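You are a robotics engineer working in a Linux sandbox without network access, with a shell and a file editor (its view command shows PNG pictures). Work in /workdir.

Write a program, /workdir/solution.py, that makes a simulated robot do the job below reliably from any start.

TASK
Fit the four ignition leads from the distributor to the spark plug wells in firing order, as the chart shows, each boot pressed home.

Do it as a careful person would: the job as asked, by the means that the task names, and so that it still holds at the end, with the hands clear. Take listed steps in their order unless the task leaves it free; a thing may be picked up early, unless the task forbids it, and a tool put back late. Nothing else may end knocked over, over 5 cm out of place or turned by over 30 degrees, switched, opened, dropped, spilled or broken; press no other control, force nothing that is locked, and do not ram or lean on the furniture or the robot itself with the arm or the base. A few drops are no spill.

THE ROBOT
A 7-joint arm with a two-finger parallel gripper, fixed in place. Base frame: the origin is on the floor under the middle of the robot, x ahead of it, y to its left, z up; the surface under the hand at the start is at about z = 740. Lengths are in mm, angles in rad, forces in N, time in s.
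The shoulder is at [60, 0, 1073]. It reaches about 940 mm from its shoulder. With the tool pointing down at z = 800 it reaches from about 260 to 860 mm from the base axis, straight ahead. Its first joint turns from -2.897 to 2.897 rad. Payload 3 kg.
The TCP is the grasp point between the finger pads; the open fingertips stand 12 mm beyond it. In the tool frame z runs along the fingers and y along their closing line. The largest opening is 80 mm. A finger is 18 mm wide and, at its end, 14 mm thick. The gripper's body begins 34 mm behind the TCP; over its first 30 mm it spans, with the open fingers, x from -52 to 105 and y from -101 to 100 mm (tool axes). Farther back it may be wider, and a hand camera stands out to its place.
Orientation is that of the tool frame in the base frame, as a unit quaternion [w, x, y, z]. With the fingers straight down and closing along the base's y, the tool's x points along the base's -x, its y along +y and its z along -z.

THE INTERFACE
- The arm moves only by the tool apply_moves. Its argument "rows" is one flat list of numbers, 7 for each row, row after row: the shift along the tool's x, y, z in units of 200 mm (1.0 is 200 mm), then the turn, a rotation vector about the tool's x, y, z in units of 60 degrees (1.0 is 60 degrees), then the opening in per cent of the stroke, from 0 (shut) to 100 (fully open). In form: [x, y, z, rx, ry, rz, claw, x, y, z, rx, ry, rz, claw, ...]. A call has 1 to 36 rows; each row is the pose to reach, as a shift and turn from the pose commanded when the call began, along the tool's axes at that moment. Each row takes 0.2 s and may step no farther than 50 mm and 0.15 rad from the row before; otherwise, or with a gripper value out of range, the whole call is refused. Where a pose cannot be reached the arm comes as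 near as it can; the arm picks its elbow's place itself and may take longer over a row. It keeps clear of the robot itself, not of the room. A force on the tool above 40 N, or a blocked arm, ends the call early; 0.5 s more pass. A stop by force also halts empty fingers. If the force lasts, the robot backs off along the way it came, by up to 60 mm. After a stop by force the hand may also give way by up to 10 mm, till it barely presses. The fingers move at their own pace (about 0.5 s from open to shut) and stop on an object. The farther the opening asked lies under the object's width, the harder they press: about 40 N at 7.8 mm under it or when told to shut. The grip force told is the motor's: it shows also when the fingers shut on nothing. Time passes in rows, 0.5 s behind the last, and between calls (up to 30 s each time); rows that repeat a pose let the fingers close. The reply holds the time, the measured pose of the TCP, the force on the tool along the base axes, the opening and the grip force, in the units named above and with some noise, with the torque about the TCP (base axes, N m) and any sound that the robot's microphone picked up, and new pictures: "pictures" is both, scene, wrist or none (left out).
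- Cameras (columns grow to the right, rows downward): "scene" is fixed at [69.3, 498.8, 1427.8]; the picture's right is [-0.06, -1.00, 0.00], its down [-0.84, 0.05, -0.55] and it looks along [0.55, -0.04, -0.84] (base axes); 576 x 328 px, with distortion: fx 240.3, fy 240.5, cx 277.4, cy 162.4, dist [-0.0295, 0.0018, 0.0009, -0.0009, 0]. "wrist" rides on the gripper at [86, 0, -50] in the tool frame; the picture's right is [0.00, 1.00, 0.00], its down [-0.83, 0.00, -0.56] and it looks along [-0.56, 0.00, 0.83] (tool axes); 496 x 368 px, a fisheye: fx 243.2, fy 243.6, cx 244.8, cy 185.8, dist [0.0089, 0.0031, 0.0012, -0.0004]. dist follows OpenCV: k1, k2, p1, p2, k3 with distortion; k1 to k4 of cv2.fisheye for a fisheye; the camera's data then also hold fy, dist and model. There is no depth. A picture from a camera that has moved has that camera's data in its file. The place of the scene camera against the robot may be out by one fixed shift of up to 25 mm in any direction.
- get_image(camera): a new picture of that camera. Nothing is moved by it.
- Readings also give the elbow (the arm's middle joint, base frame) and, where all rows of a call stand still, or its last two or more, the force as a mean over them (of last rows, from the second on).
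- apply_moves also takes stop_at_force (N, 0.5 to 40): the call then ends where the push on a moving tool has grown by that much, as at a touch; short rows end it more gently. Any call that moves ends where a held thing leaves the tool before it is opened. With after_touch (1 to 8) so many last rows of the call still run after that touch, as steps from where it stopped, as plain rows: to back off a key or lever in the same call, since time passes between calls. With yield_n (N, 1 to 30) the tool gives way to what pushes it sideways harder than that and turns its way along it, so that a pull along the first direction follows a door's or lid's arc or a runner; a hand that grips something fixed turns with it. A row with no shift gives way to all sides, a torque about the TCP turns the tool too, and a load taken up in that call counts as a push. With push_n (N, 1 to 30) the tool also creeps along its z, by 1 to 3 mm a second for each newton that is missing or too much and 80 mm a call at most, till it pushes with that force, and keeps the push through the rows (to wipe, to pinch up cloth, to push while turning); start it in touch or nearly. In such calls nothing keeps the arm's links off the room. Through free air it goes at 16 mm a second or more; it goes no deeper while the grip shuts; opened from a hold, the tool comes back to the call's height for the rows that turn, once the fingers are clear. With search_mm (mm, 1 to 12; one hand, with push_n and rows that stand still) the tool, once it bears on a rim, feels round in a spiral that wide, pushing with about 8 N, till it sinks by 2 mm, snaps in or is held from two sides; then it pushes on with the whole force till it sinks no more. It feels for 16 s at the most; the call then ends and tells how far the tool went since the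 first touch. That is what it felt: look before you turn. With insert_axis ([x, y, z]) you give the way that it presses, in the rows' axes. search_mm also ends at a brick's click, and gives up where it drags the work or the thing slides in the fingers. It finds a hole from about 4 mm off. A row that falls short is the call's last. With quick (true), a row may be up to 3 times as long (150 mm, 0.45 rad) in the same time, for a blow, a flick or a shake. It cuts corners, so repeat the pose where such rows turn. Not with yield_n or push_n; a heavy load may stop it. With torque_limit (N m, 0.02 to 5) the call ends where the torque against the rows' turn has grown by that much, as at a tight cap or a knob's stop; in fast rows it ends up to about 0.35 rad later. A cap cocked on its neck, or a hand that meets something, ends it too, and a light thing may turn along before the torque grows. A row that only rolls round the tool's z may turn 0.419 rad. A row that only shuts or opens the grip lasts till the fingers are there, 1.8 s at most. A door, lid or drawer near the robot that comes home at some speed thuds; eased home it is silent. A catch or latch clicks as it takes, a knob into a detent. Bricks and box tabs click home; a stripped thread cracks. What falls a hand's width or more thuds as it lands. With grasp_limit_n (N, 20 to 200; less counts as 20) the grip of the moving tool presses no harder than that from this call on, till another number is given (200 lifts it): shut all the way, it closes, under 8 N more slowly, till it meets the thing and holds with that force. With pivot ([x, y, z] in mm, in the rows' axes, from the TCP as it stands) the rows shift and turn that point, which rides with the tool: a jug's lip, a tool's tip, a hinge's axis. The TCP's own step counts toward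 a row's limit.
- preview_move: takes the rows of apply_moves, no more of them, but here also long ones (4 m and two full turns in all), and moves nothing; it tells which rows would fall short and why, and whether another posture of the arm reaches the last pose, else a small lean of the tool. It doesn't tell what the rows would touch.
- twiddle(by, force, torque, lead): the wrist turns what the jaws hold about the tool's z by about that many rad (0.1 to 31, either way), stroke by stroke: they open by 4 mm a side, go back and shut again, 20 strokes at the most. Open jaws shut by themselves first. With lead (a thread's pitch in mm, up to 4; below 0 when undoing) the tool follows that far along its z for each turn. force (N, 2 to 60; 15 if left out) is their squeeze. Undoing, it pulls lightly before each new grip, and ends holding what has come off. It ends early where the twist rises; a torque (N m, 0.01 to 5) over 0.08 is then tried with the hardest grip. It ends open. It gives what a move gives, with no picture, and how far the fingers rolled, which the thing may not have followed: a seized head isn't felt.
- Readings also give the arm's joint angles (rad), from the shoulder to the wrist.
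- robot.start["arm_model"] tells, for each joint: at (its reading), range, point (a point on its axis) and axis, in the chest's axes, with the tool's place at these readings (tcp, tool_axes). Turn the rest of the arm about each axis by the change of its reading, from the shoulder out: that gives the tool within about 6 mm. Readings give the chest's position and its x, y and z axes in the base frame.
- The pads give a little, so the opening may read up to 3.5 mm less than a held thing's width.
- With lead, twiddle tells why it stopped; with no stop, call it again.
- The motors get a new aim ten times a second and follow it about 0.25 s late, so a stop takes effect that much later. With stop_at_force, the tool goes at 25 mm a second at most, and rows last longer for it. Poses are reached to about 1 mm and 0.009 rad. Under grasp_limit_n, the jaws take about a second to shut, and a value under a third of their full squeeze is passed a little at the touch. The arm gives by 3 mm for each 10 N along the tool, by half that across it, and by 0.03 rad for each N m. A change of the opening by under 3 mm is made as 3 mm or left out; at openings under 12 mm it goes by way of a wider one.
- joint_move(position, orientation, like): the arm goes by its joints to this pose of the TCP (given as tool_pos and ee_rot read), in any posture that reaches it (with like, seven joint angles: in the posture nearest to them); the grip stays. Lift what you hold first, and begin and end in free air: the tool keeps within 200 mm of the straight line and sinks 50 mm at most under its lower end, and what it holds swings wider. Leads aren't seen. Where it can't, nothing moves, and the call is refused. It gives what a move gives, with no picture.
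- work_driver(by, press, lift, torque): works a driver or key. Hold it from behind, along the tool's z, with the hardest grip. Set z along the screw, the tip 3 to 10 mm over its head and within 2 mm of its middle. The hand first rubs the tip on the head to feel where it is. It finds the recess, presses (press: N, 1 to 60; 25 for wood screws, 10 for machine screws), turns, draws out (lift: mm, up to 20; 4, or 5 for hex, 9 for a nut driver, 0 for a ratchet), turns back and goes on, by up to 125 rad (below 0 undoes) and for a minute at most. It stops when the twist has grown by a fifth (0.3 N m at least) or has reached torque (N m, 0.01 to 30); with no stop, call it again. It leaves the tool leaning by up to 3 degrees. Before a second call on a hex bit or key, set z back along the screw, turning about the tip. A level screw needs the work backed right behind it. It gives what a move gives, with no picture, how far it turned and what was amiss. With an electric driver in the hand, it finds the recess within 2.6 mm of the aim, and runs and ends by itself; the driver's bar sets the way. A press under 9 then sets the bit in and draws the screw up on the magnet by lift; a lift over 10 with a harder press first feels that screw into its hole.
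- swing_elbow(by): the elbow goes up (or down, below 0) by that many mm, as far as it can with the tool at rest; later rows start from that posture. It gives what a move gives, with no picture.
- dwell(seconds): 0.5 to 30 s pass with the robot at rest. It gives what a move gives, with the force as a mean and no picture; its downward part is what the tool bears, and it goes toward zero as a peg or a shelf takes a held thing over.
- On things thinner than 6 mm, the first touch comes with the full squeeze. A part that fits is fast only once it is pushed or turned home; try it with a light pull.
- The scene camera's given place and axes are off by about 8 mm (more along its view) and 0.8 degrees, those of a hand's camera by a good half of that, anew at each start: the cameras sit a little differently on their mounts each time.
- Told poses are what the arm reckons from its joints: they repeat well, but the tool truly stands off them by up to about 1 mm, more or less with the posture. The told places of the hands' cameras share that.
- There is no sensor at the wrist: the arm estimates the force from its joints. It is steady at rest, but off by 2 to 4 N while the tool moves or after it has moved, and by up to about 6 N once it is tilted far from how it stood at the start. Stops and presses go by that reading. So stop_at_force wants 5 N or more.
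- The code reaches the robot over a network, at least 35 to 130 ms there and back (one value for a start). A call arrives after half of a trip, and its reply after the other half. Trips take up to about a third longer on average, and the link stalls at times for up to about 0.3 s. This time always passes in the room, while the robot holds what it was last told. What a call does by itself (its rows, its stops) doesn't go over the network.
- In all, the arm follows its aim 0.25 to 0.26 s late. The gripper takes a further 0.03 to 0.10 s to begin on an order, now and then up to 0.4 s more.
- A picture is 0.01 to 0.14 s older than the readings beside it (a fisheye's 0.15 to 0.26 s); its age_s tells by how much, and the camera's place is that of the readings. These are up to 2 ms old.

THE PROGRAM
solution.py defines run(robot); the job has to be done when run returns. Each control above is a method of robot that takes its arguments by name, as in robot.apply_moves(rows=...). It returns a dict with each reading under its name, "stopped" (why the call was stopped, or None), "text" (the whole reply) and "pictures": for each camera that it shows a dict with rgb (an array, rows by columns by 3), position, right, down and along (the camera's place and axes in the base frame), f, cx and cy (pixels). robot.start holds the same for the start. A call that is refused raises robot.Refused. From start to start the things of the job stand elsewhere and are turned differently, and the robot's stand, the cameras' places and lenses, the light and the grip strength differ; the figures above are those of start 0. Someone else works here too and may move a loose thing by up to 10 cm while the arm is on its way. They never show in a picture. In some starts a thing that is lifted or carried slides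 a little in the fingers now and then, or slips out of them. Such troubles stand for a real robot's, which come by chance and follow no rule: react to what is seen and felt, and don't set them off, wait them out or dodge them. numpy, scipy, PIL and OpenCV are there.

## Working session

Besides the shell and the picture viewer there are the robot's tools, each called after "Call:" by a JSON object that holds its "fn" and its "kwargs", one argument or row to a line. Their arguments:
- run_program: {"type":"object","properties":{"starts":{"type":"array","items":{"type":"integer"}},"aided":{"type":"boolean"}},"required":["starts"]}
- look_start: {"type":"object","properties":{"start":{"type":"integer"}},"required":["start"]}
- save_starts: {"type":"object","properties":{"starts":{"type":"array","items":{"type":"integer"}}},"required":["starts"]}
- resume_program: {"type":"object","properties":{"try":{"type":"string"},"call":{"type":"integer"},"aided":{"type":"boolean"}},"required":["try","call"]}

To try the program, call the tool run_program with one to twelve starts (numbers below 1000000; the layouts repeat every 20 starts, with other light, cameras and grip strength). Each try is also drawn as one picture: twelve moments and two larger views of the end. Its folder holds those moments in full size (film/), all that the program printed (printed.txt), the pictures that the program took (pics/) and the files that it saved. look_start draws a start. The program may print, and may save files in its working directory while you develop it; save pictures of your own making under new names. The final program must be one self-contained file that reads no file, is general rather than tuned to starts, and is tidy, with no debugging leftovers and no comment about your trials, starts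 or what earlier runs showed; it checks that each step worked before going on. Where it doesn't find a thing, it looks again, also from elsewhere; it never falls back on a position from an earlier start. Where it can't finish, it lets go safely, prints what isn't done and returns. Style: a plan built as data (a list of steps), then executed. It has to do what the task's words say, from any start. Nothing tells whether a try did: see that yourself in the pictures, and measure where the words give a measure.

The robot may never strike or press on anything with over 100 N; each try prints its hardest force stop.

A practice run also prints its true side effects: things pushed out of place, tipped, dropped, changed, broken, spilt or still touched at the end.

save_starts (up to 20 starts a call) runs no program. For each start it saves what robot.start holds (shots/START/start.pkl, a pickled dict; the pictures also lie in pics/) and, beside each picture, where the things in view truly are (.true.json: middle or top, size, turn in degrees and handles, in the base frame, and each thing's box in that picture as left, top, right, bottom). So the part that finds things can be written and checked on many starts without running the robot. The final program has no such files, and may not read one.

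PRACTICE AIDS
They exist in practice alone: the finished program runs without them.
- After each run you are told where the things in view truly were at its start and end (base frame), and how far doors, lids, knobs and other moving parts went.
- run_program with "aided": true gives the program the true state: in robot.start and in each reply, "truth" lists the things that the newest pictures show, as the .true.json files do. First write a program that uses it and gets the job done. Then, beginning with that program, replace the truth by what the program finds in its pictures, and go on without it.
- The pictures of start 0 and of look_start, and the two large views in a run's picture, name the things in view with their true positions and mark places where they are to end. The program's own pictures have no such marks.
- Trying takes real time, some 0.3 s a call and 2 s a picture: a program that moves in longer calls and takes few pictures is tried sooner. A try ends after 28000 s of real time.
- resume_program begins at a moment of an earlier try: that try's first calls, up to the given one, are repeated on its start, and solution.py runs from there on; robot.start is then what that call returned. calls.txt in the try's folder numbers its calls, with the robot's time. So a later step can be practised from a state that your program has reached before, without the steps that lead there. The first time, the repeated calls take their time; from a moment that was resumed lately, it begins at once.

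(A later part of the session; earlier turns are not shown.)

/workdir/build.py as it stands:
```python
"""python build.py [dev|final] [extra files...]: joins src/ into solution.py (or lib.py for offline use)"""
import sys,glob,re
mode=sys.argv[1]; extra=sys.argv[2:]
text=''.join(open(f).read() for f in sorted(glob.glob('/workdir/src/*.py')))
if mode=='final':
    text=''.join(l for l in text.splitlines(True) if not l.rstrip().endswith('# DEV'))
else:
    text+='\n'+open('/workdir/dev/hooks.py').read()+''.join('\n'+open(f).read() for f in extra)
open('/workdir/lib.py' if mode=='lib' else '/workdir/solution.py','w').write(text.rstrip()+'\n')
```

```bash
cd /workdir && wc -l src/*.py dev/hooks.py build.py && cat src/a_head.py src/b_view.py src/c_engine.py
```

```text
   95 src/a_head.py
  127 src/b_view.py
  179 src/c_engine.py
  252 src/d_leads.py
  113 src/e_room.py
  203 src/f_arm.py
  337 src/g_plan.py
   58 src/g_touch.py
  255 src/h_job.py
   46 dev/hooks.py
    9 build.py
 1674 total
"""Fit four ignition leads between the distributor and the spark plug wells.

Lengths are in mm and angles in rad, in the robot's base frame unless a name says otherwise.
The engine frame has its origin on the valve cover midway between the wells; u runs from
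well 1 to well 4 and v toward the distributor.
"""
from dataclasses import dataclass
from functools import cached_property
from itertools import permutations

import cv2
import numpy as np
from scipy import ndimage
from scipy.optimize import least_squares
from scipy.spatial import cKDTree
from scipy.spatial.transform import Rotation

DEG = np.pi / 180
UP = np.array([0.0, 0.0, 1.0])

TABLE_Z = 740.0
COVER_HEIGHT = 70.0
WELLS = np.array([[u, 0.0, 0.0] for u in (-123, -41, 41, 123)])
TOWERS = np.array([[20, 98, 26.4], [-20, 98, 26.4], [-20, 138, 26.4], [20, 138, 26.4]])  # clockwise
CHART_LEAN = 28 * DEG
CHART_TOWERS = np.array([[26, 148], [-26, 148], [-26, 200], [26, 200]])  # across and up its face, clockwise


class Trouble(Exception):
    """A step did not work."""


# ---------------------------------------------------------------- geometry

def unit(v):
    v = np.asarray(v, float)
    return v / np.maximum(np.linalg.norm(v, axis=-1, keepdims=True), 1e-12)


def norm(v):
    return np.linalg.norm(v, axis=-1)


def wrap(angle):
    return (angle + np.pi) % (2 * np.pi) - np.pi


def level(azimuth):
    """The level unit vector with this azimuth."""
    return np.stack([np.cos(azimuth), np.sin(azimuth), np.zeros_like(azimuth)], -1)


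def azimuth_of(v):
    return np.arctan2(v[..., 1], v[..., 0])


def turn(rotvec):
    return Rotation.from_rotvec(rotvec).as_matrix()


def rotvec_of(matrix):
    return Rotation.from_matrix(matrix).as_rotvec()


def swing(a, b):
    """The rotation vector of the shortest turn that takes direction a to direction b."""
    axis = np.cross(a, b)
    return unit(axis) * np.arctan2(norm(axis), np.sum(a * b, -1))[..., None]


def across(axis):
    """Two unit vectors at right angles to this axis and to each other."""
    first = unit(np.cross(axis, np.where(np.abs(axis[..., 2:]) < 0.9, UP, [1.0, 0, 0])))
    return first, np.cross(axis, first)


def lean(heading, tilt):
    """Tool axes with the fingers tilted from straight down toward the heading, the camera behind."""
    z = np.sin(tilt) * level(heading) - np.cos(tilt) * UP
    x = -np.cos(tilt) * level(heading) - np.sin(tilt) * UP
    return np.stack([x, np.cross(z, x), z], -1)


def lattice(*ticks):
    """All combinations of these coordinates, one in each row."""
    return np.stack(np.meshgrid(*ticks, indexing="ij"), -1).reshape(-1, len(ticks)).astype(float)


def span(low, high, step):
    return np.linspace(low, high, int(round((high - low) / step)) + 1)


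def ramp(x, zero, one):
    return np.clip((x - zero) / (one - zero), 0, 1)


# ---------------------------------------------------------------- pictures

class View:
    """A picture, its camera and the colour classes of its pixels."""

    def __init__(self, picture, tool=None, masks=()):
        self.picture, self.tool, self.masks = picture, tool, list(masks)
        self.middle = np.array([picture["cx"], picture["cy"]])
        self.remount(np.zeros(7))

    def remount(self, mount):
        """Correct the camera's told place by a shift and a turn along its own axes, and its focal length."""
        self.mount = mount
        told = np.array([self.picture[name] for name in ("right", "down", "along")], float).T
        self.position = np.array(self.picture["position"], float) + told @ mount[:3]
        self.axes = told @ turn(mount[3:6])
        self.focal = np.array([self.picture["f"], self.picture.get("fy", self.picture["f"])]) * (1 + mount[6])
        return self

    def without(self, masks):
        """This view, blind to some convex bodies, each given by its corners."""
        return View(self.picture, self.tool, self.masks + masks).remount(self.mount)

    def project(self, points):
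        x, y, z = np.moveaxis((points - self.position) @ self.axes, -1, 0)
        k = self.picture.get("dist", np.zeros(5))
        if self.picture.get("model") == "fisheye":
            radius = np.hypot(x, y) + 1e-9
            angle = np.arctan2(radius, z)
            a2 = angle * angle
            scale = angle * (1 + a2 * (k[0] + a2 * (k[1] + a2 * (k[2] + a2 * k[3])))) / radius
        else:
            z = np.maximum(z, 1e-3)
            r2 = np.minimum((x * x + y * y) / (z * z), 3)
            scale = (1 + r2 * (k[0] + r2 * k[1])) / z
        return np.stack([x * scale, y * scale], -1) * self.focal + self.middle

    def sample(self, image, points):
        """The values of an image of this view where these points show; 0 outside it."""
        return pick(image, self.project(points))

    @cached_property
    def colour(self):
        return cv2.GaussianBlur(np.asarray(self.picture["rgb"], np.float32), (0, 0), 0.6)

    @cached_property
    def shares(self):
        """The shares of red, green and blue in each pixel."""
        lifted = self.colour + 6
        return np.moveaxis(lifted / lifted.sum(-1, keepdims=True), -1, 0)

    @cached_property
    def seen(self):
        """1 where the picture shows neither a masked body nor the lens's rim."""
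        rows, columns = np.indices(self.colour.shape[:2])
        mask = np.ones(rows.shape, np.uint8)
        if self.tool is not None:
            mask[np.hypot(columns - self.middle[0], rows - self.middle[1]) > 1.07 * self.focal[0]] = 0
        for corners in self.masks:
            cv2.fillConvexPoly(mask, cv2.convexHull(self.project(corners).round().astype(np.int32)), 0)
        return cv2.erode(mask, np.ones((5, 5), np.uint8), borderValue=0).astype(np.float32)

    @cached_property
    def red(self):
        r, g, _ = self.shares
        return ramp(r - g, 0.17, 0.3) * self.seen

    @cached_property
    def blue(self):
        r, g, b = self.shares
        return ramp(b - np.maximum(r, g), 0.03, 0.11) * self.seen

    @cached_property
    def green(self):
        r, g, b = self.shares
        return ramp(g - (r + b) / 2, 0.02, 0.04) * ramp(g - np.maximum(r, b), -0.03, 0) * self.seen

    @cached_property
    def cable(self):
        r, g, b = self.shares
        return ramp(b - np.maximum(r, g), 0.09, 0.19) * self.seen

    @cached_property
    def ridge(self):
        """Like cable, but highest along the middle of a thin stripe."""
        fine, wide = (cv2.GaussianBlur(self.cable, (0, 0), sigma) for sigma in (1.5, 9))
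        return 1.4 * fine * (1 - 0.7 * wide)

    @cached_property
    def opponent(self):
        """Brightness and two colour differences, for finding edges."""
        mix = np.array([[1 / 3, 1 / 3, 1 / 3], [-1.25, 2.5, -1.25], [0.8, 0, -0.8]], np.float32)
        return cv2.GaussianBlur(self.colour, (0, 0), 0.6) @ mix.T

    @cached_property
    def brass(self):
        """Yellow to red, as brass mirrors the cover that it stands on."""
        r, g, b = self.shares
        return ramp(r - b, 0.1, 0.18) * ramp(r - g, -0.02, 0.03) * self.seen

    @cached_property
    def rubber(self):
        r, g, b = self.shares
        grey = ramp(np.abs(g - (r + b) / 2), 0.048, 0.018) * ramp(np.abs(r - b - 0.04), 0.14, 0.07)
        return grey * ramp(self.colour.max(-1), 115, 80) * self.seen


def pick(image, pixels):
    """Interpolate an image at any array of pixel places."""
    flat = pixels.reshape(-1, 2).astype(np.float32)
    count = len(flat)
    sheet = np.concatenate([flat, np.zeros((1024 - count % 1024, 2), np.float32)]).reshape(-1, 1024, 2)
    values = cv2.remap(image, sheet, None, cv2.INTER_LINEAR)
    return values.reshape((-1,) + image.shape[2:])[:count].reshape(pixels.shape[:-1] + image.shape[2:])


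def hand_outline(pose, opening):
    """Convex parts of what the wrist camera sees of the hand."""
    gap = opening / 2
    parts = [lattice((-60, 22), (y, y + 21), (-70, -29)) for y in range(-105, 105, 21)]
    for side in (-1, 1):
        pad = lattice((-10, 10), side * np.array([gap - 1, gap + 15]), (-8, 13))
        root = lattice((-12, 12), side * np.array([gap + 8, gap + 29]), (-40, -24))
        parts += [pad, root, np.concatenate([pad[pad[:, 2] < 0], root[root[:, 2] > -30]])]
    return [pose[0] + part @ pose[1].T for part in parts]


# ---------------------------------------------------------------- finding the engine

@dataclass
class Frame:
    """An upright frame; its second axis has this azimuth."""
    origin: np.ndarray
    azimuth: float

    @property
    def axes(self):
        return np.column_stack([level(self.azimuth - np.pi / 2), level(self.azimuth), UP])

    def world(self, local):
        return self.origin + np.asarray(local, float) @ self.axes.T

    def local(self, world):
        return (world - self.origin) @ self.axes


def placed(frames, local):
    """Points of a pattern placed in each of many frames, given as rows of x, y, z and azimuth."""
    u, v = level(frames[:, 3] - np.pi / 2)[:, None], level(frames[:, 3])[:, None]
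    return frames[:, None, :3] + local[:, :1] * u + local[:, 1:2] * v + local[:, 2:] * UP


def engine_match(view, frames):
    """How well (up to 1) the red cover, its rings and the blue plate show in each of these frames."""
    ring = np.concatenate([well + 12.5 * level(span(0, 300, 60) * DEG) for well in WELLS])
    cover = np.concatenate([lattice((-148, -97, -67, -15, 15, 67, 97, 148), (-36, -10, 18), [0]),
                            lattice(WELLS[:, 0], (22, 37), [0])])
    beside = np.concatenate([lattice(span(-150, 150, 50), (-78, 66), [0]), lattice((-180, 180), (-30, 0, 30), [0])])
    plate = lattice((-165, -125, -85, 85, 125, 165), (110, 150), [-61])
    red, blue = 2 * view.red - view.seen, 2 * view.blue - view.seen
    terms = ((red, cover, 0.4), (red, ring, -0.15), (red, beside, -0.25), (blue, plate, 0.2))
    return sum(weight * view.sample(image, placed(frames, pattern)).mean(1) for image, pattern, weight in terms)


def climb(score, seeds, steps, rounds=4, keep=12):
    """Maximise a score of rows of numbers by ever finer lattices round the best rows."""
    moves = lattice(*[(-step, 0, step) if step else [0] for step in steps])
    rows = seeds[np.argsort(-score(seeds))[:keep]]
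    for size in np.repeat(0.5 ** np.arange(rounds), 2):
        tried = rows[:, None] + size * moves
        values = score(tried.reshape(-1, len(steps))).reshape(len(rows), -1)
        rows, best = tried[np.arange(len(rows)), values.argmax(1)], values.max(1)
    order = np.argsort(-best)
    return rows[order], best[order]


def spot_engine(view):
    """The likeliest engine frame in one picture, and its score."""
    height = TABLE_Z + COVER_HEIGHT
    places = lattice(span(-900, 900, 14), span(-900, 900, 14), [height])
    places = places[view.sample(cv2.dilate(view.red, np.ones((9, 9))), places) > 0.5]
    if not len(places):
        return None, -1.0
    azimuths = span(0, 352, 8) * DEG
    seeds = np.column_stack([np.repeat(places, len(azimuths), 0), np.tile(azimuths, len(places))])
    rows, scores = climb(lambda frames: engine_match(view, frames), seeds, (8, 8, 0, 4 * DEG), keep=30)
    return Frame(rows[0, :3], rows[0, 3]), scores[0]


def patch(view, image, centre, reach, step):
    """A square of the level plane round a point, as seen from above; rows go along x."""
    ticks = span(-reach, reach, step)
    points = (centre + lattice(ticks, ticks, [0])).reshape(len(ticks), len(ticks), 3)
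    return view.sample(image, points), points


def find_ring(view, centre, is_well, reach):
    """The pixel at the middle of the well's or tower's ring near a point; None if it doesn't show."""
    step, size = 0.25, 18.0 if is_well else 7.0
    red, green, _ = np.moveaxis(view.colour, -1, 0)
    image, points = patch(view, red - green if is_well else green, centre, size + reach, step)
    if patch(view, view.seen, centre, size, 2)[0].mean() < 0.97:
        return None
    ticks = span(-size, size, step)
    radius = np.hypot(*np.meshgrid(ticks, ticks))
    if is_well:
        shapes = [(radius > 15) + 0.7 * ((radius > 7.5) & (radius < 10))]
    else:
        shapes = [(radius < 5.0) * np.where(radius > 3.5, 1.0, inner) for inner in (-0.4, 0.2, 1.0)]
    blur = 0.9 * norm(centre - view.position) / view.focal[0] / step
    scores = np.max([cv2.matchTemplate(image, cv2.GaussianBlur(shape.astype(np.float32), (0, 0), blur),
                                       cv2.TM_CCOEFF_NORMED) for shape in shapes], 0)
    row, column = np.unravel_index(scores.argmax(), scores.shape)
    if scores.max() < 0.6 or min(row, column) == 0 or max(row, column) == len(scores) - 1:
        return None
    return view.project(points[row + len(ticks) // 2, column + len(ticks) // 2])


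def calibrate(views, engine):
    """Fit the wrist camera's mount, the engine's frame and its eight sockets to several views."""
    nominal = np.concatenate([WELLS, TOWERS])

    def unpack(x):
        frame = Frame(engine.origin + x[7:10], engine.azimuth + x[10] / 200)
        return x[:7] / [1, 1, 1, 200, 200, 200, 1000], frame, frame.world(nominal + x[11:].reshape(-1, 3))

    def misfit(x):
        mount, _, sockets = unpack(x)
        errors = [view.remount(mount).project(sockets[index]) - pixel for view, index, pixel in sightings]
        return np.concatenate(errors + [x[:7] / 20, x[9:10] / 3, x[11:] / 1.5])

    x = np.zeros(11 + nominal.size)
    for reach, count in ((16, 4), (6, 8), (3, 8)):
        mount, _, sockets = unpack(x)
        sightings = [(view, index, find_ring(view.remount(mount), sockets[index], index < 4, reach))
                     for view in views for index in range(count)]
        sightings = [sighting for sighting in sightings if sighting[2] is not None]
        fit = least_squares(misfit, x, loss="soft_l1", f_scale=0.6)
        x = fit.x
    errors = np.abs(misfit(x)[:2 * len(sightings)])
    note("calibrate", len(sightings), "rms", np.sqrt(np.mean(errors ** 2)), "max", errors.max(), "mount", x[:7], "z", unpack(x)[1].origin)  # DEV
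    if len(sightings) < 20 or np.median(errors) > 1:
        raise Trouble("the engine does not show clearly enough")
    return unpack(x)


def on_chart(points):
    """Points given across and up the chart's face, in the frame at the middle of its lower edge."""
    return points @ np.array([[1, 0, 0], [0, np.sin(CHART_LEAN), np.cos(CHART_LEAN)]])


def spot_chart(views, engine):
    """The frame of the chart that stands behind the engine, found by its red strip."""
    strip = on_chart(np.concatenate([lattice(span(-154, 154, 22), (27, 84)), lattice((-154, -82, 0, 82, 154), [56])]))
    around = on_chart(np.concatenate([lattice(span(-154, 154, 22), (12, 99)),
                                      lattice([-169, *WELLS[:, 0], 169], (44, 68))]))

    def score(frames):
        return np.mean([view.sample(2 * view.red - view.seen, placed(frames, pattern)).mean(1) * sign
                        for view in views for pattern, sign in ((strip, 1), (around, -1))], 0)

    seeds = lattice(span(-300, 300, 25), span(140, 400, 13), [-COVER_HEIGHT], span(-40, 40, 8) * DEG)
    seeds = np.column_stack([engine.world(seeds[:, :3]), engine.azimuth + seeds[:, 3]])
    rows, scores = climb(score, seeds, (10, 10, 0, 4 * DEG))
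    note("chart", engine.local(rows[0, :3]), wrap(rows[0, 3] - engine.azimuth) / DEG, scores[0])  # DEV
    if scores[0] < 0.15:
        raise Trouble("the chart is not in sight")
    return Frame(rows[0, :3], rows[0, 3])


def read_chart(views, chart):
    """The cylinders' numbers round the chart's distributor, clockwise from 1.

    The figures on the drawn cap are compared with the figures 1 to 4 on the drawn cover.
    """
    disc = lattice(span(-1, 1, 0.1), span(-1, 1, 0.1))
    disc = disc[norm(disc) <= 1]

    def glyphs(view, centres, radius):
        points = chart.world(on_chart(centres[:, None] + radius * disc))
        grey = view.sample(view.colour[..., 1], points)
        return unit(grey - grey.mean(1, keepdims=True)) * (view.sample(view.seen, points).min() > 0.99)

    figures = unit([sum(glyphs(view, np.array([[u, 56]]), 19.5)[0] for view in views) for u in WELLS[:, 0]])
    shifts = lattice(span(-5, 5, 1), span(-5, 5, 1))
    likeness = np.array([np.max([(glyphs(view, centre + shifts, 14) @ figures.T).max(0) for view in views], 0)
                         for centre in CHART_TOWERS])
    ranked = sorted(permutations(range(4)), key=lambda order: -likeness[range(4), order].sum())
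    best, second = (likeness[range(4), order] for order in ranked[:2])
    note("read", ranked[0], best, second)  # DEV
    if best.min() < 0.6 or best.sum() - second.sum() < 0.15:
        raise Trouble("the chart can't be read")
    return [int(number) + 1 for number in np.roll(ranked[0], -ranked[0].index(0))]


def collared_tower(views, towers):
    """The index of the tower with the white collar."""
    collar = 11.2 * level(span(0, 345, 15) * DEG) - 14 * UP
    brightness = np.median([view.sample(view.colour.min(-1) * view.seen, towers[:, None] + collar).mean(1)
                            for view in views], 0)
    note("collar", brightness)  # DEV
    if brightness.max() < 1.25 * np.sort(brightness)[-2]:
        raise Trouble("no tower shows a white collar")
    return int(brightness.argmax())
```

```bash
cd /workdir && cat src/d_leads.py src/e_room.py
```

```text
# ---------------------------------------------------------------- finding the leads

BOOT_BACK = 34.0  # from a boot's shoulder back to where the cable leaves it
CABLE_RADIUS = 3.5
CABLE_LENGTH = 344.0
TRACE_STEP = 8.0


@dataclass(frozen=True)
class Kind:
    name: str
    radius: float
    tip_radius: float
    tip_length: float
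    tip_colour: str


PLUG = Kind("plug boot", 9.5, 6.0, 28.0, "rubber")
PIN = Kind("distributor boot", 8.0, 3.25, 15.0, "brass")
CABLE = Kind("cable", CABLE_RADIUS, CABLE_RADIUS, 8.0, "cable")  # a piece of cable is taken like a thin boot


@dataclass(eq=False)
class Boot:
    """A boot by the middle of its shoulder and the direction of its tip."""
    kind: Kind
    shoulder: np.ndarray
    axis: np.ndarray

    def at(self, along):
        return self.shoulder + np.multiply.outer(along, self.axis)

    @property
    def tip(self):
        return self.at(self.kind.tip_length)

    @property
    def tail(self):
        return self.at(-BOOT_BACK)

    @property
    def row(self):
        return np.concatenate([self.at(-12), self.axis])

    def balls(self):
        body, tip = span(-27, -3, 6), span(4, self.kind.tip_length - 4, 6)
        radii = np.repeat([self.kind.radius, self.kind.tip_radius], [len(body), len(tip)])
        return np.column_stack([self.at(np.concatenate([body, tip])), radii])

    def corners(self):
        """Points round the body, for masking it."""
        ring = level(span(0, 330, 30) * DEG)[:, :2] @ across(self.axis)
        rings = (0, self.kind.radius), (8 - BOOT_BACK, self.kind.radius), (2 - BOOT_BACK, CABLE_RADIUS)
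        return np.concatenate([self.at(along) + radius * ring for along, radius in rings])

    def into(self, pose):
        return Boot(self.kind, (self.shoulder - pose[0]) @ pose[1], self.axis @ pose[1])

    def out_of(self, pose):
        return Boot(self.kind, pose[0] + pose[1] @ self.shoulder, pose[1] @ self.axis)


@dataclass(eq=False)
class Lead:
    """A lead's boots by their kind, as far as they were seen, and its cable's centre line."""
    boots: dict
    line: np.ndarray

    @property
    def side(self):
        """1 if the cable runs off to the left of the plug boot, seen from its tip and from above, else -1."""
        plug = self.boots[PLUG]
        return 1 if np.cross(plug.axis, plug.shoulder - self.line[len(self.line) // 2:].mean(0))[2] > 0 else -1

    def cable_balls(self):
        points = np.concatenate([self.line, (self.line[1:] + self.line[:-1]) / 2])
        return np.column_stack([points, np.full(len(points), CABLE_RADIUS)])


def boot_of(kind, row):
    return Boot(kind, row[:3] + 12 * unit(row[3:]), unit(row[3:]))


def directions(count):
    """Unit vectors spread evenly over the sphere."""
    height = 1 - (2 * np.arange(count) + 1) / count
    return np.sqrt(1 - height ** 2)[:, None] * level(2.39996 * np.arange(count)) + height[:, None] * UP


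class Sight:
    """Several views of the room as it stands, and what they show together."""

    def __init__(self, views, engine):
        self.views, self.engine = views, engine

    def trust(self, view, points):
        """How much a view tells about these points: nothing if they are hidden, less from afar."""
        eye = self.engine.local(view.position)
        ray = self.engine.local(points) - eye + 1e-6
        weight = view.sample(view.seen, points) * np.minimum(1, 300 / norm(ray)) ** 2
        for box in (((-158, -45, -80), (158, 45, -2)), ((-33, 85, -80), (33, 151, 9))):
            near, far = np.sort((np.array(box).reshape(2, *[1] * (ray.ndim - 1), 3) - eye) / ray, 0)
            weight = weight * (np.maximum(near.max(-1), 0) > np.minimum(far.min(-1), 1))
        return weight

    def vote(self, colour, points, doubt=0.3, along=None):
        """The share of the views that show this colour class at each point, or on a line along a direction."""
        weights = [self.trust(view, points) for view in self.views]
        if along is not None:
            weights = [weight * ramp(norm(np.cross(along, unit(points - view.position))), 0.1, 0.6)
                       for view, weight in zip(self.views, weights)]
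        votes = sum(w * view.sample(getattr(view, colour), points) for view, w in zip(self.views, weights))
        return votes / (sum(weights) + doubt)

    def boot_match(self, kind, rows):
        """How well (up to 1) a boot shows in each of these poses, given as its middle and axis."""
        axis = unit(rows[:, 3:])
        shoulder = rows[:, :3] + 12 * axis
        radius, length = kind.radius, kind.tip_length
        terms = (("rubber", lattice((-25, -14, -4), (-0.6 * radius, 0.6 * radius)), 0.27),
                 (kind.tip_colour, lattice(length * np.array([0.35, 0.6, 0.82]), [0]), 0.25),
                 ("cable", lattice((-38, -44), [0]), 0.25),
                 ("rubber", np.concatenate([lattice((-20, -7), (-radius - 4, radius + 4)),
                                            lattice([length / 2], (-kind.tip_radius - 5, kind.tip_radius + 5)),
                                            lattice([length + 5], (-2, 2))]), -0.23))
        total, weights = 0, 0.25
        for view in self.views:
            side = np.cross(axis, unit(shoulder - view.position))
            weight = self.trust(view, rows[:, :3]) * ramp(norm(side), 0.15, 0.7)
            for colour, pattern, share in terms:
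                points = shoulder[:, None] + pattern[:, :1] * axis[:, None] + pattern[:, 1:] * unit(side)[:, None]
                total = total + weight * share * view.sample(2 * getattr(view, colour) - view.seen, points).mean(1)
            weights = weights + weight
        return total / weights

    def search(self, kind, seeds, keep=8):
        """The boots that the best of these seed poses lead to, each with its score, the best first."""
        random = np.random.default_rng(0)
        rows = seeds[np.argsort(-self.boot_match(kind, seeds))[:keep]]
        for size in np.geomspace(4, 0.7, 7):
            moves = random.normal(size=(60, 6)) * np.repeat([size, size / 22], 3) * (np.arange(60) > 0)[:, None]
            tried = rows[:, None] + moves
            values = self.boot_match(kind, tried.reshape(-1, 6)).reshape(len(rows), -1)
            rows, scores = tried[np.arange(len(rows)), values.argmax(1)], values.max(1)
        return [(boot_of(kind, rows[index]), scores[index]) for index in np.argsort(-scores)]

    def boots_among(self, places, kinds=(PLUG, PIN)):
        """All boots whose middle lies at one of these places."""
        places = places[self.vote("rubber", places) > 0.55]
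        axes = directions(160)
        seeds = np.hstack([np.repeat(places, len(axes), 0), np.tile(axes, (len(places), 1))])
        seeds = seeds[self.vote("cable", seeds[:, :3] - 28 * seeds[:, 3:]) > 0.4]
        found = []
        for kind in kinds if len(seeds) else ():
            scores = self.boot_match(kind, seeds)
            while scores.max() > 0.3:
                near = norm(seeds[:, :3] - seeds[scores.argmax(), :3]) < 17
                found.append(self.search(kind, seeds[near], keep=3)[0])
                scores[near] = 0
        boots = []
        for boot, score in sorted(found, key=lambda pair: -pair[1]):
            if score > 0.5 and all(norm(boot.at(-12) - other.balls()[:, :3]).min() > 12 for other in boots):
                boots.append(boot)
                note("    found", boot.kind.name, self.engine.local(boot.shoulder), boot.axis @ self.engine.axes, score)  # DEV
        return [self.laid_flat(self.refine(boot)) for boot in boots]

    def laid_flat(self, boot):
        """A boot that all but lies on the table is taken to lie on it."""
        middle, height = boot.at(-12), self.engine.origin[2] - COVER_HEIGHT + boot.kind.radius
        if abs(boot.axis[2]) > 0.11 or middle[2] > height + 2.5:
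            return boot
        return boot_of(boot.kind, np.array([*middle[:2], height, *boot.axis[:2], 0]))

    def refine(self, boot, stiffness=None):
        """Fit a boot's outline to the edges in the views; stiffness holds it to its pose so far."""
        stiffness = 0.25 * np.eye(6) if stiffness is None else stiffness

        def moved(x):
            return boot_of(boot.kind, boot.row + x / [1, 1, 1, 25, 25, 25])

        def misfit(x):
            errors = [weight * np.sum((view.project(outline(moved(x), view)[0]) - pixels) * normals, 1)
                      for view, pixels, normals, weight in edges]
            return np.concatenate(errors + [stiffness @ x])

        x = np.zeros(6)
        for reach in (2.6, 1.8, 1.3):
            edges = []
            for view in self.views:
                points, outward, usable = outline(moved(x), view)
                pixels, normals, strength = nearest_edges(view, points, outward, reach)
                edges.append((view, pixels, normals, usable * strength * (self.trust(view, points) > 0.3)))
            x = least_squares(misfit, x, loss="soft_l1", f_scale=0.4).x
        return moved(x)

    def trace(self, boot, other=None):
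        """Follow the cable from a boot, toward its other boot if that is known; gives its centre line."""
        bends = np.concatenate([[[0, 0]]] + [size * level(span(0, 315, 45) * DEG + size)[:, :2] for size in (0.17, 0.4)])
        lines, headings, scores = boot.tail[None, None], -boot.axis[None], np.zeros(1)
        for remaining in span(CABLE_LENGTH - TRACE_STEP, 0, -TRACE_STEP):
            first, second = across(headings)
            tried = unit(headings[:, None] + bends[:, :1] * first[:, None] + bends[:, 1:] * second[:, None])
            points = lines[:, -1:] + TRACE_STEP * tried
            gains = self.vote("ridge", points, 0.8, tried) - 0.5 * norm(bends) ** 2
            gains -= ramp(self.engine.local(points)[..., 2] + COVER_HEIGHT, 3, -2)
            if other is not None:
                lead_in = min(remaining, 12)
                gains -= np.maximum(norm(points - other.at(-BOOT_BACK - lead_in)) - remaining + lead_in - 8, 0) / 10
            totals = (scores[:, None] + gains).ravel()
            order = np.argsort(-totals)
            order = order[np.sort(np.unique(points.reshape(-1, 3)[order] // 2.5, axis=0, return_index=True)[1])][:120]
            lines = np.concatenate([lines[order // len(bends)], points.reshape(-1, 1, 3)[order]], 1)
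            headings, scores = tried.reshape(-1, 3)[order], totals[order]
        return lines[0]


def outline(boot, view):
    """Points on a boot's outline in a view, the outward direction at each, and which of them can show."""
    kind, axis = boot.kind, boot.axis
    toward = unit(view.position - boot.shoulder)
    side = unit(np.cross(axis, toward))
    front = np.cross(side, axis)
    facing, broadside = toward @ axis, toward @ front
    along = np.concatenate([np.linspace(-23, -3, 7), np.linspace(3, kind.tip_length - 4, 7), [-37]])
    radii = np.repeat([kind.radius, kind.tip_radius, CABLE_RADIUS], [7, 7, 1])[:, None]
    beyond = np.where(along > 0, along, -26 - along)
    behind_body = (along * facing < 0) & (radii[:, 0] < kind.radius)
    usable = ~behind_body | (beyond * broadside > kind.radius * abs(facing))
    end_on = unit(boot.tip - view.position) @ axis
    onward = axis * np.sqrt(1 - end_on ** 2) + front * end_on
    ends = [boot.at(kind.tip_length - 3) + (kind.tip_radius - 3) * np.sign(end_on) * front + 3 * onward,
            boot.tail + CABLE_RADIUS * front,
            boot.shoulder + (kind.tip_radius if facing > 0 else kind.radius) * front]
    end_use = [2.0 * (facing > -0.8), 2.0 * (-0.9 < facing < 0.6), 2.0 * (kind is PIN and abs(facing) < 0.8)]
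    return (np.concatenate([boot.at(along) + radii * side, boot.at(along) - radii * side, ends]),
            np.array([side] * len(along) + [-side] * len(along) + [onward, onward, onward]),
            np.concatenate([usable, usable, end_use]))


def nearest_edges(view, points, outward, reach):
    """The strongest edge within reach (mm) of each point, the normal in the picture, and its strength."""
    pixels = view.project(points)
    per_mm = view.project(points + outward) - pixels
    normals = unit(per_mm)
    width = np.maximum(reach * norm(per_mm), 1.5)[:, None] * span(-1, 1, 0.05)
    line = pixels[:, None] + width[..., None] * normals[:, None]
    contrast = norm(pick(view.opponent, line + 0.8 * normals[:, None]) - pick(view.opponent, line - 0.8 * normals[:, None]))
    best = contrast.argmax(1)
    inside = (best > 0) & (best < width.shape[1] - 1)
    return line[np.arange(len(line)), best], normals, inside * ramp(contrast.max(1), 5, 22)


# ---------------------------------------------------------------- room for the hand

CAMERA_PLACE = np.array([86.0, 0.0, -50.0])
CAMERA_SIGHT = unit([-0.56, 0.0, 0.83])


def balls(radius, *ticks):
    centres = lattice(*ticks)
    return np.column_stack([centres, np.full(len(centres), float(radius))])


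def hand_balls(opening):
    """Balls (x, y, z, radius in the tool frame) that fill the fingers, and those that fill the rest."""
    sides = np.array([-1, 1])
    gap = opening / 2
    fingers = [balls(4, (-5.5, 5.5), np.outer(sides, [gap + 4, gap + 10]).ravel(), (-3, 8.5)),
               balls(8, (-3, 3), sides * (gap + 12), [-14]),
               balls(10, [0], sides * (gap + 17), [-27])]
    body = [balls(12, (-10, 10), span(-92, 92, 23), [-45]),
            balls(27, [0], span(-78, 78, 26), (-62, -90)),
            balls(10, (-30, -44), (-10, 10), (-58, -82)),
            balls(25, [98], [0], [-67]),
            balls(16, [68], [0], [-84]), balls(16, [44], [0], [-96]),
            balls(48, [0], [0], (-135, -170)), balls(72, [0], [0], (-215, -260))]
    return np.concatenate(fingers), np.concatenate(body)


def box_distance(points, low, high):
    excess = np.maximum(np.array(low) - points, points - np.array(high))
    return norm(np.maximum(excess, 0)) + np.minimum(excess.max(-1), 0)


def post_distance(points, top, radius):
    """The distance to an upright cylinder that ends at this top."""
    side, above = norm(points[..., :2] - top[:2]) - radius, points[..., 2] - top[2]
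    return np.hypot(np.maximum(side, 0), np.maximum(above, 0)) + np.minimum(np.maximum(side, above), 0)


class Room:
    """What the hand must not strike: table, engine and chart, and what it should not brush: the leads."""

    def __init__(self, engine):
        self.engine = engine
        self.chart = Frame(engine.world([0, 165, -COVER_HEIGHT]), engine.azimuth)
        self.chart_half_width = 330.0
        self.leads = []
        self.off_table = np.zeros((0, 3))

    @property
    def table(self):
        return self.engine.origin[2] - COVER_HEIGHT

    def map_table(self, sight):
        """Note the places round the engine where the green table top does not show."""
        ticks = span(-720, 720, 16), span(-400, 400, 16)
        places = self.engine.world(lattice(*ticks, [-COVER_HEIGHT]))
        top = (sight.vote("green", places, 0.05) > 0.4) | (self.engine_distance(places) < 40)
        top = ndimage.binary_closing(top.reshape(len(ticks[0]), -1), iterations=3)
        self.off_table = places[~ndimage.binary_fill_holes(top).ravel()]

    def table_margin(self, points):
        return cKDTree(self.off_table[:, :2]).query(points[..., :2])[0]

    def engine_distance(self, points):
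        local = self.engine.local(points)
        return np.min([box_distance(local, (-159, -46, -80), (159, 46, 0)),
                       box_distance(local, (-164, -54, -80), (164, 51, -22)),
                       box_distance(local, (-186, -73, -80), (186, 172, -58)),
                       box_distance(local, (-52, 98, -80), (0, 138, -12)),
                       post_distance(local, np.array([0, 118, 10]), 42),
                       post_distance(np.abs(local - [0, 118, -80]), np.array([20, 20, 107]), 11)], 0)

    def chart_distance(self, points):
        u, v, z = np.moveaxis(self.chart.local(points), -1, 0)
        face = z * np.sin(CHART_LEAN) - v * np.cos(CHART_LEAN)
        return np.max([face, np.abs(u) - self.chart_half_width, z - 270, v - 210], 0) - 6

    def solid_distance(self, points):
        return np.min([points[..., 2] - self.table, self.engine_distance(points), self.chart_distance(points)], 0)

    def boot_distance(self, but=None):
        return ball_distance([boot.balls() for lead in self.leads for boot in lead.boots.values() if boot is not but])

    def cable_distance(self, but=None):
        return ball_distance([lead.cable_balls() for lead in self.leads if lead is not but])

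    def any_distance(self):
        parts = self.solid_distance, self.boot_distance(), self.cable_distance()
        return lambda points: np.min([distance(points) for distance in parts], 0)


def ball_distance(groups):
    """A function that gives the distance from points to the nearest of these balls, up to about 120 mm."""
    spheres = np.concatenate(groups + [np.zeros((1, 4))])
    tree, radii = cKDTree(spheres[:, :3]), np.append(spheres[:, 3], 0)

    def distance(points):
        gaps, nearest = tree.query(points, distance_upper_bound=120)
        return np.minimum(gaps, 120) - radii[nearest]

    return distance


def carried(places, axes, points):
    """Tool-frame points at each of many poses."""
    return places[:, None] + points[:, :3] @ axes.transpose(0, 2, 1)


def clearance(distance, places, axes, parts):
    """The least gap between these balls and what the distance function describes, at each pose."""
    return (distance(carried(places, axes, parts)) - parts[:, 3]).min(1)
```

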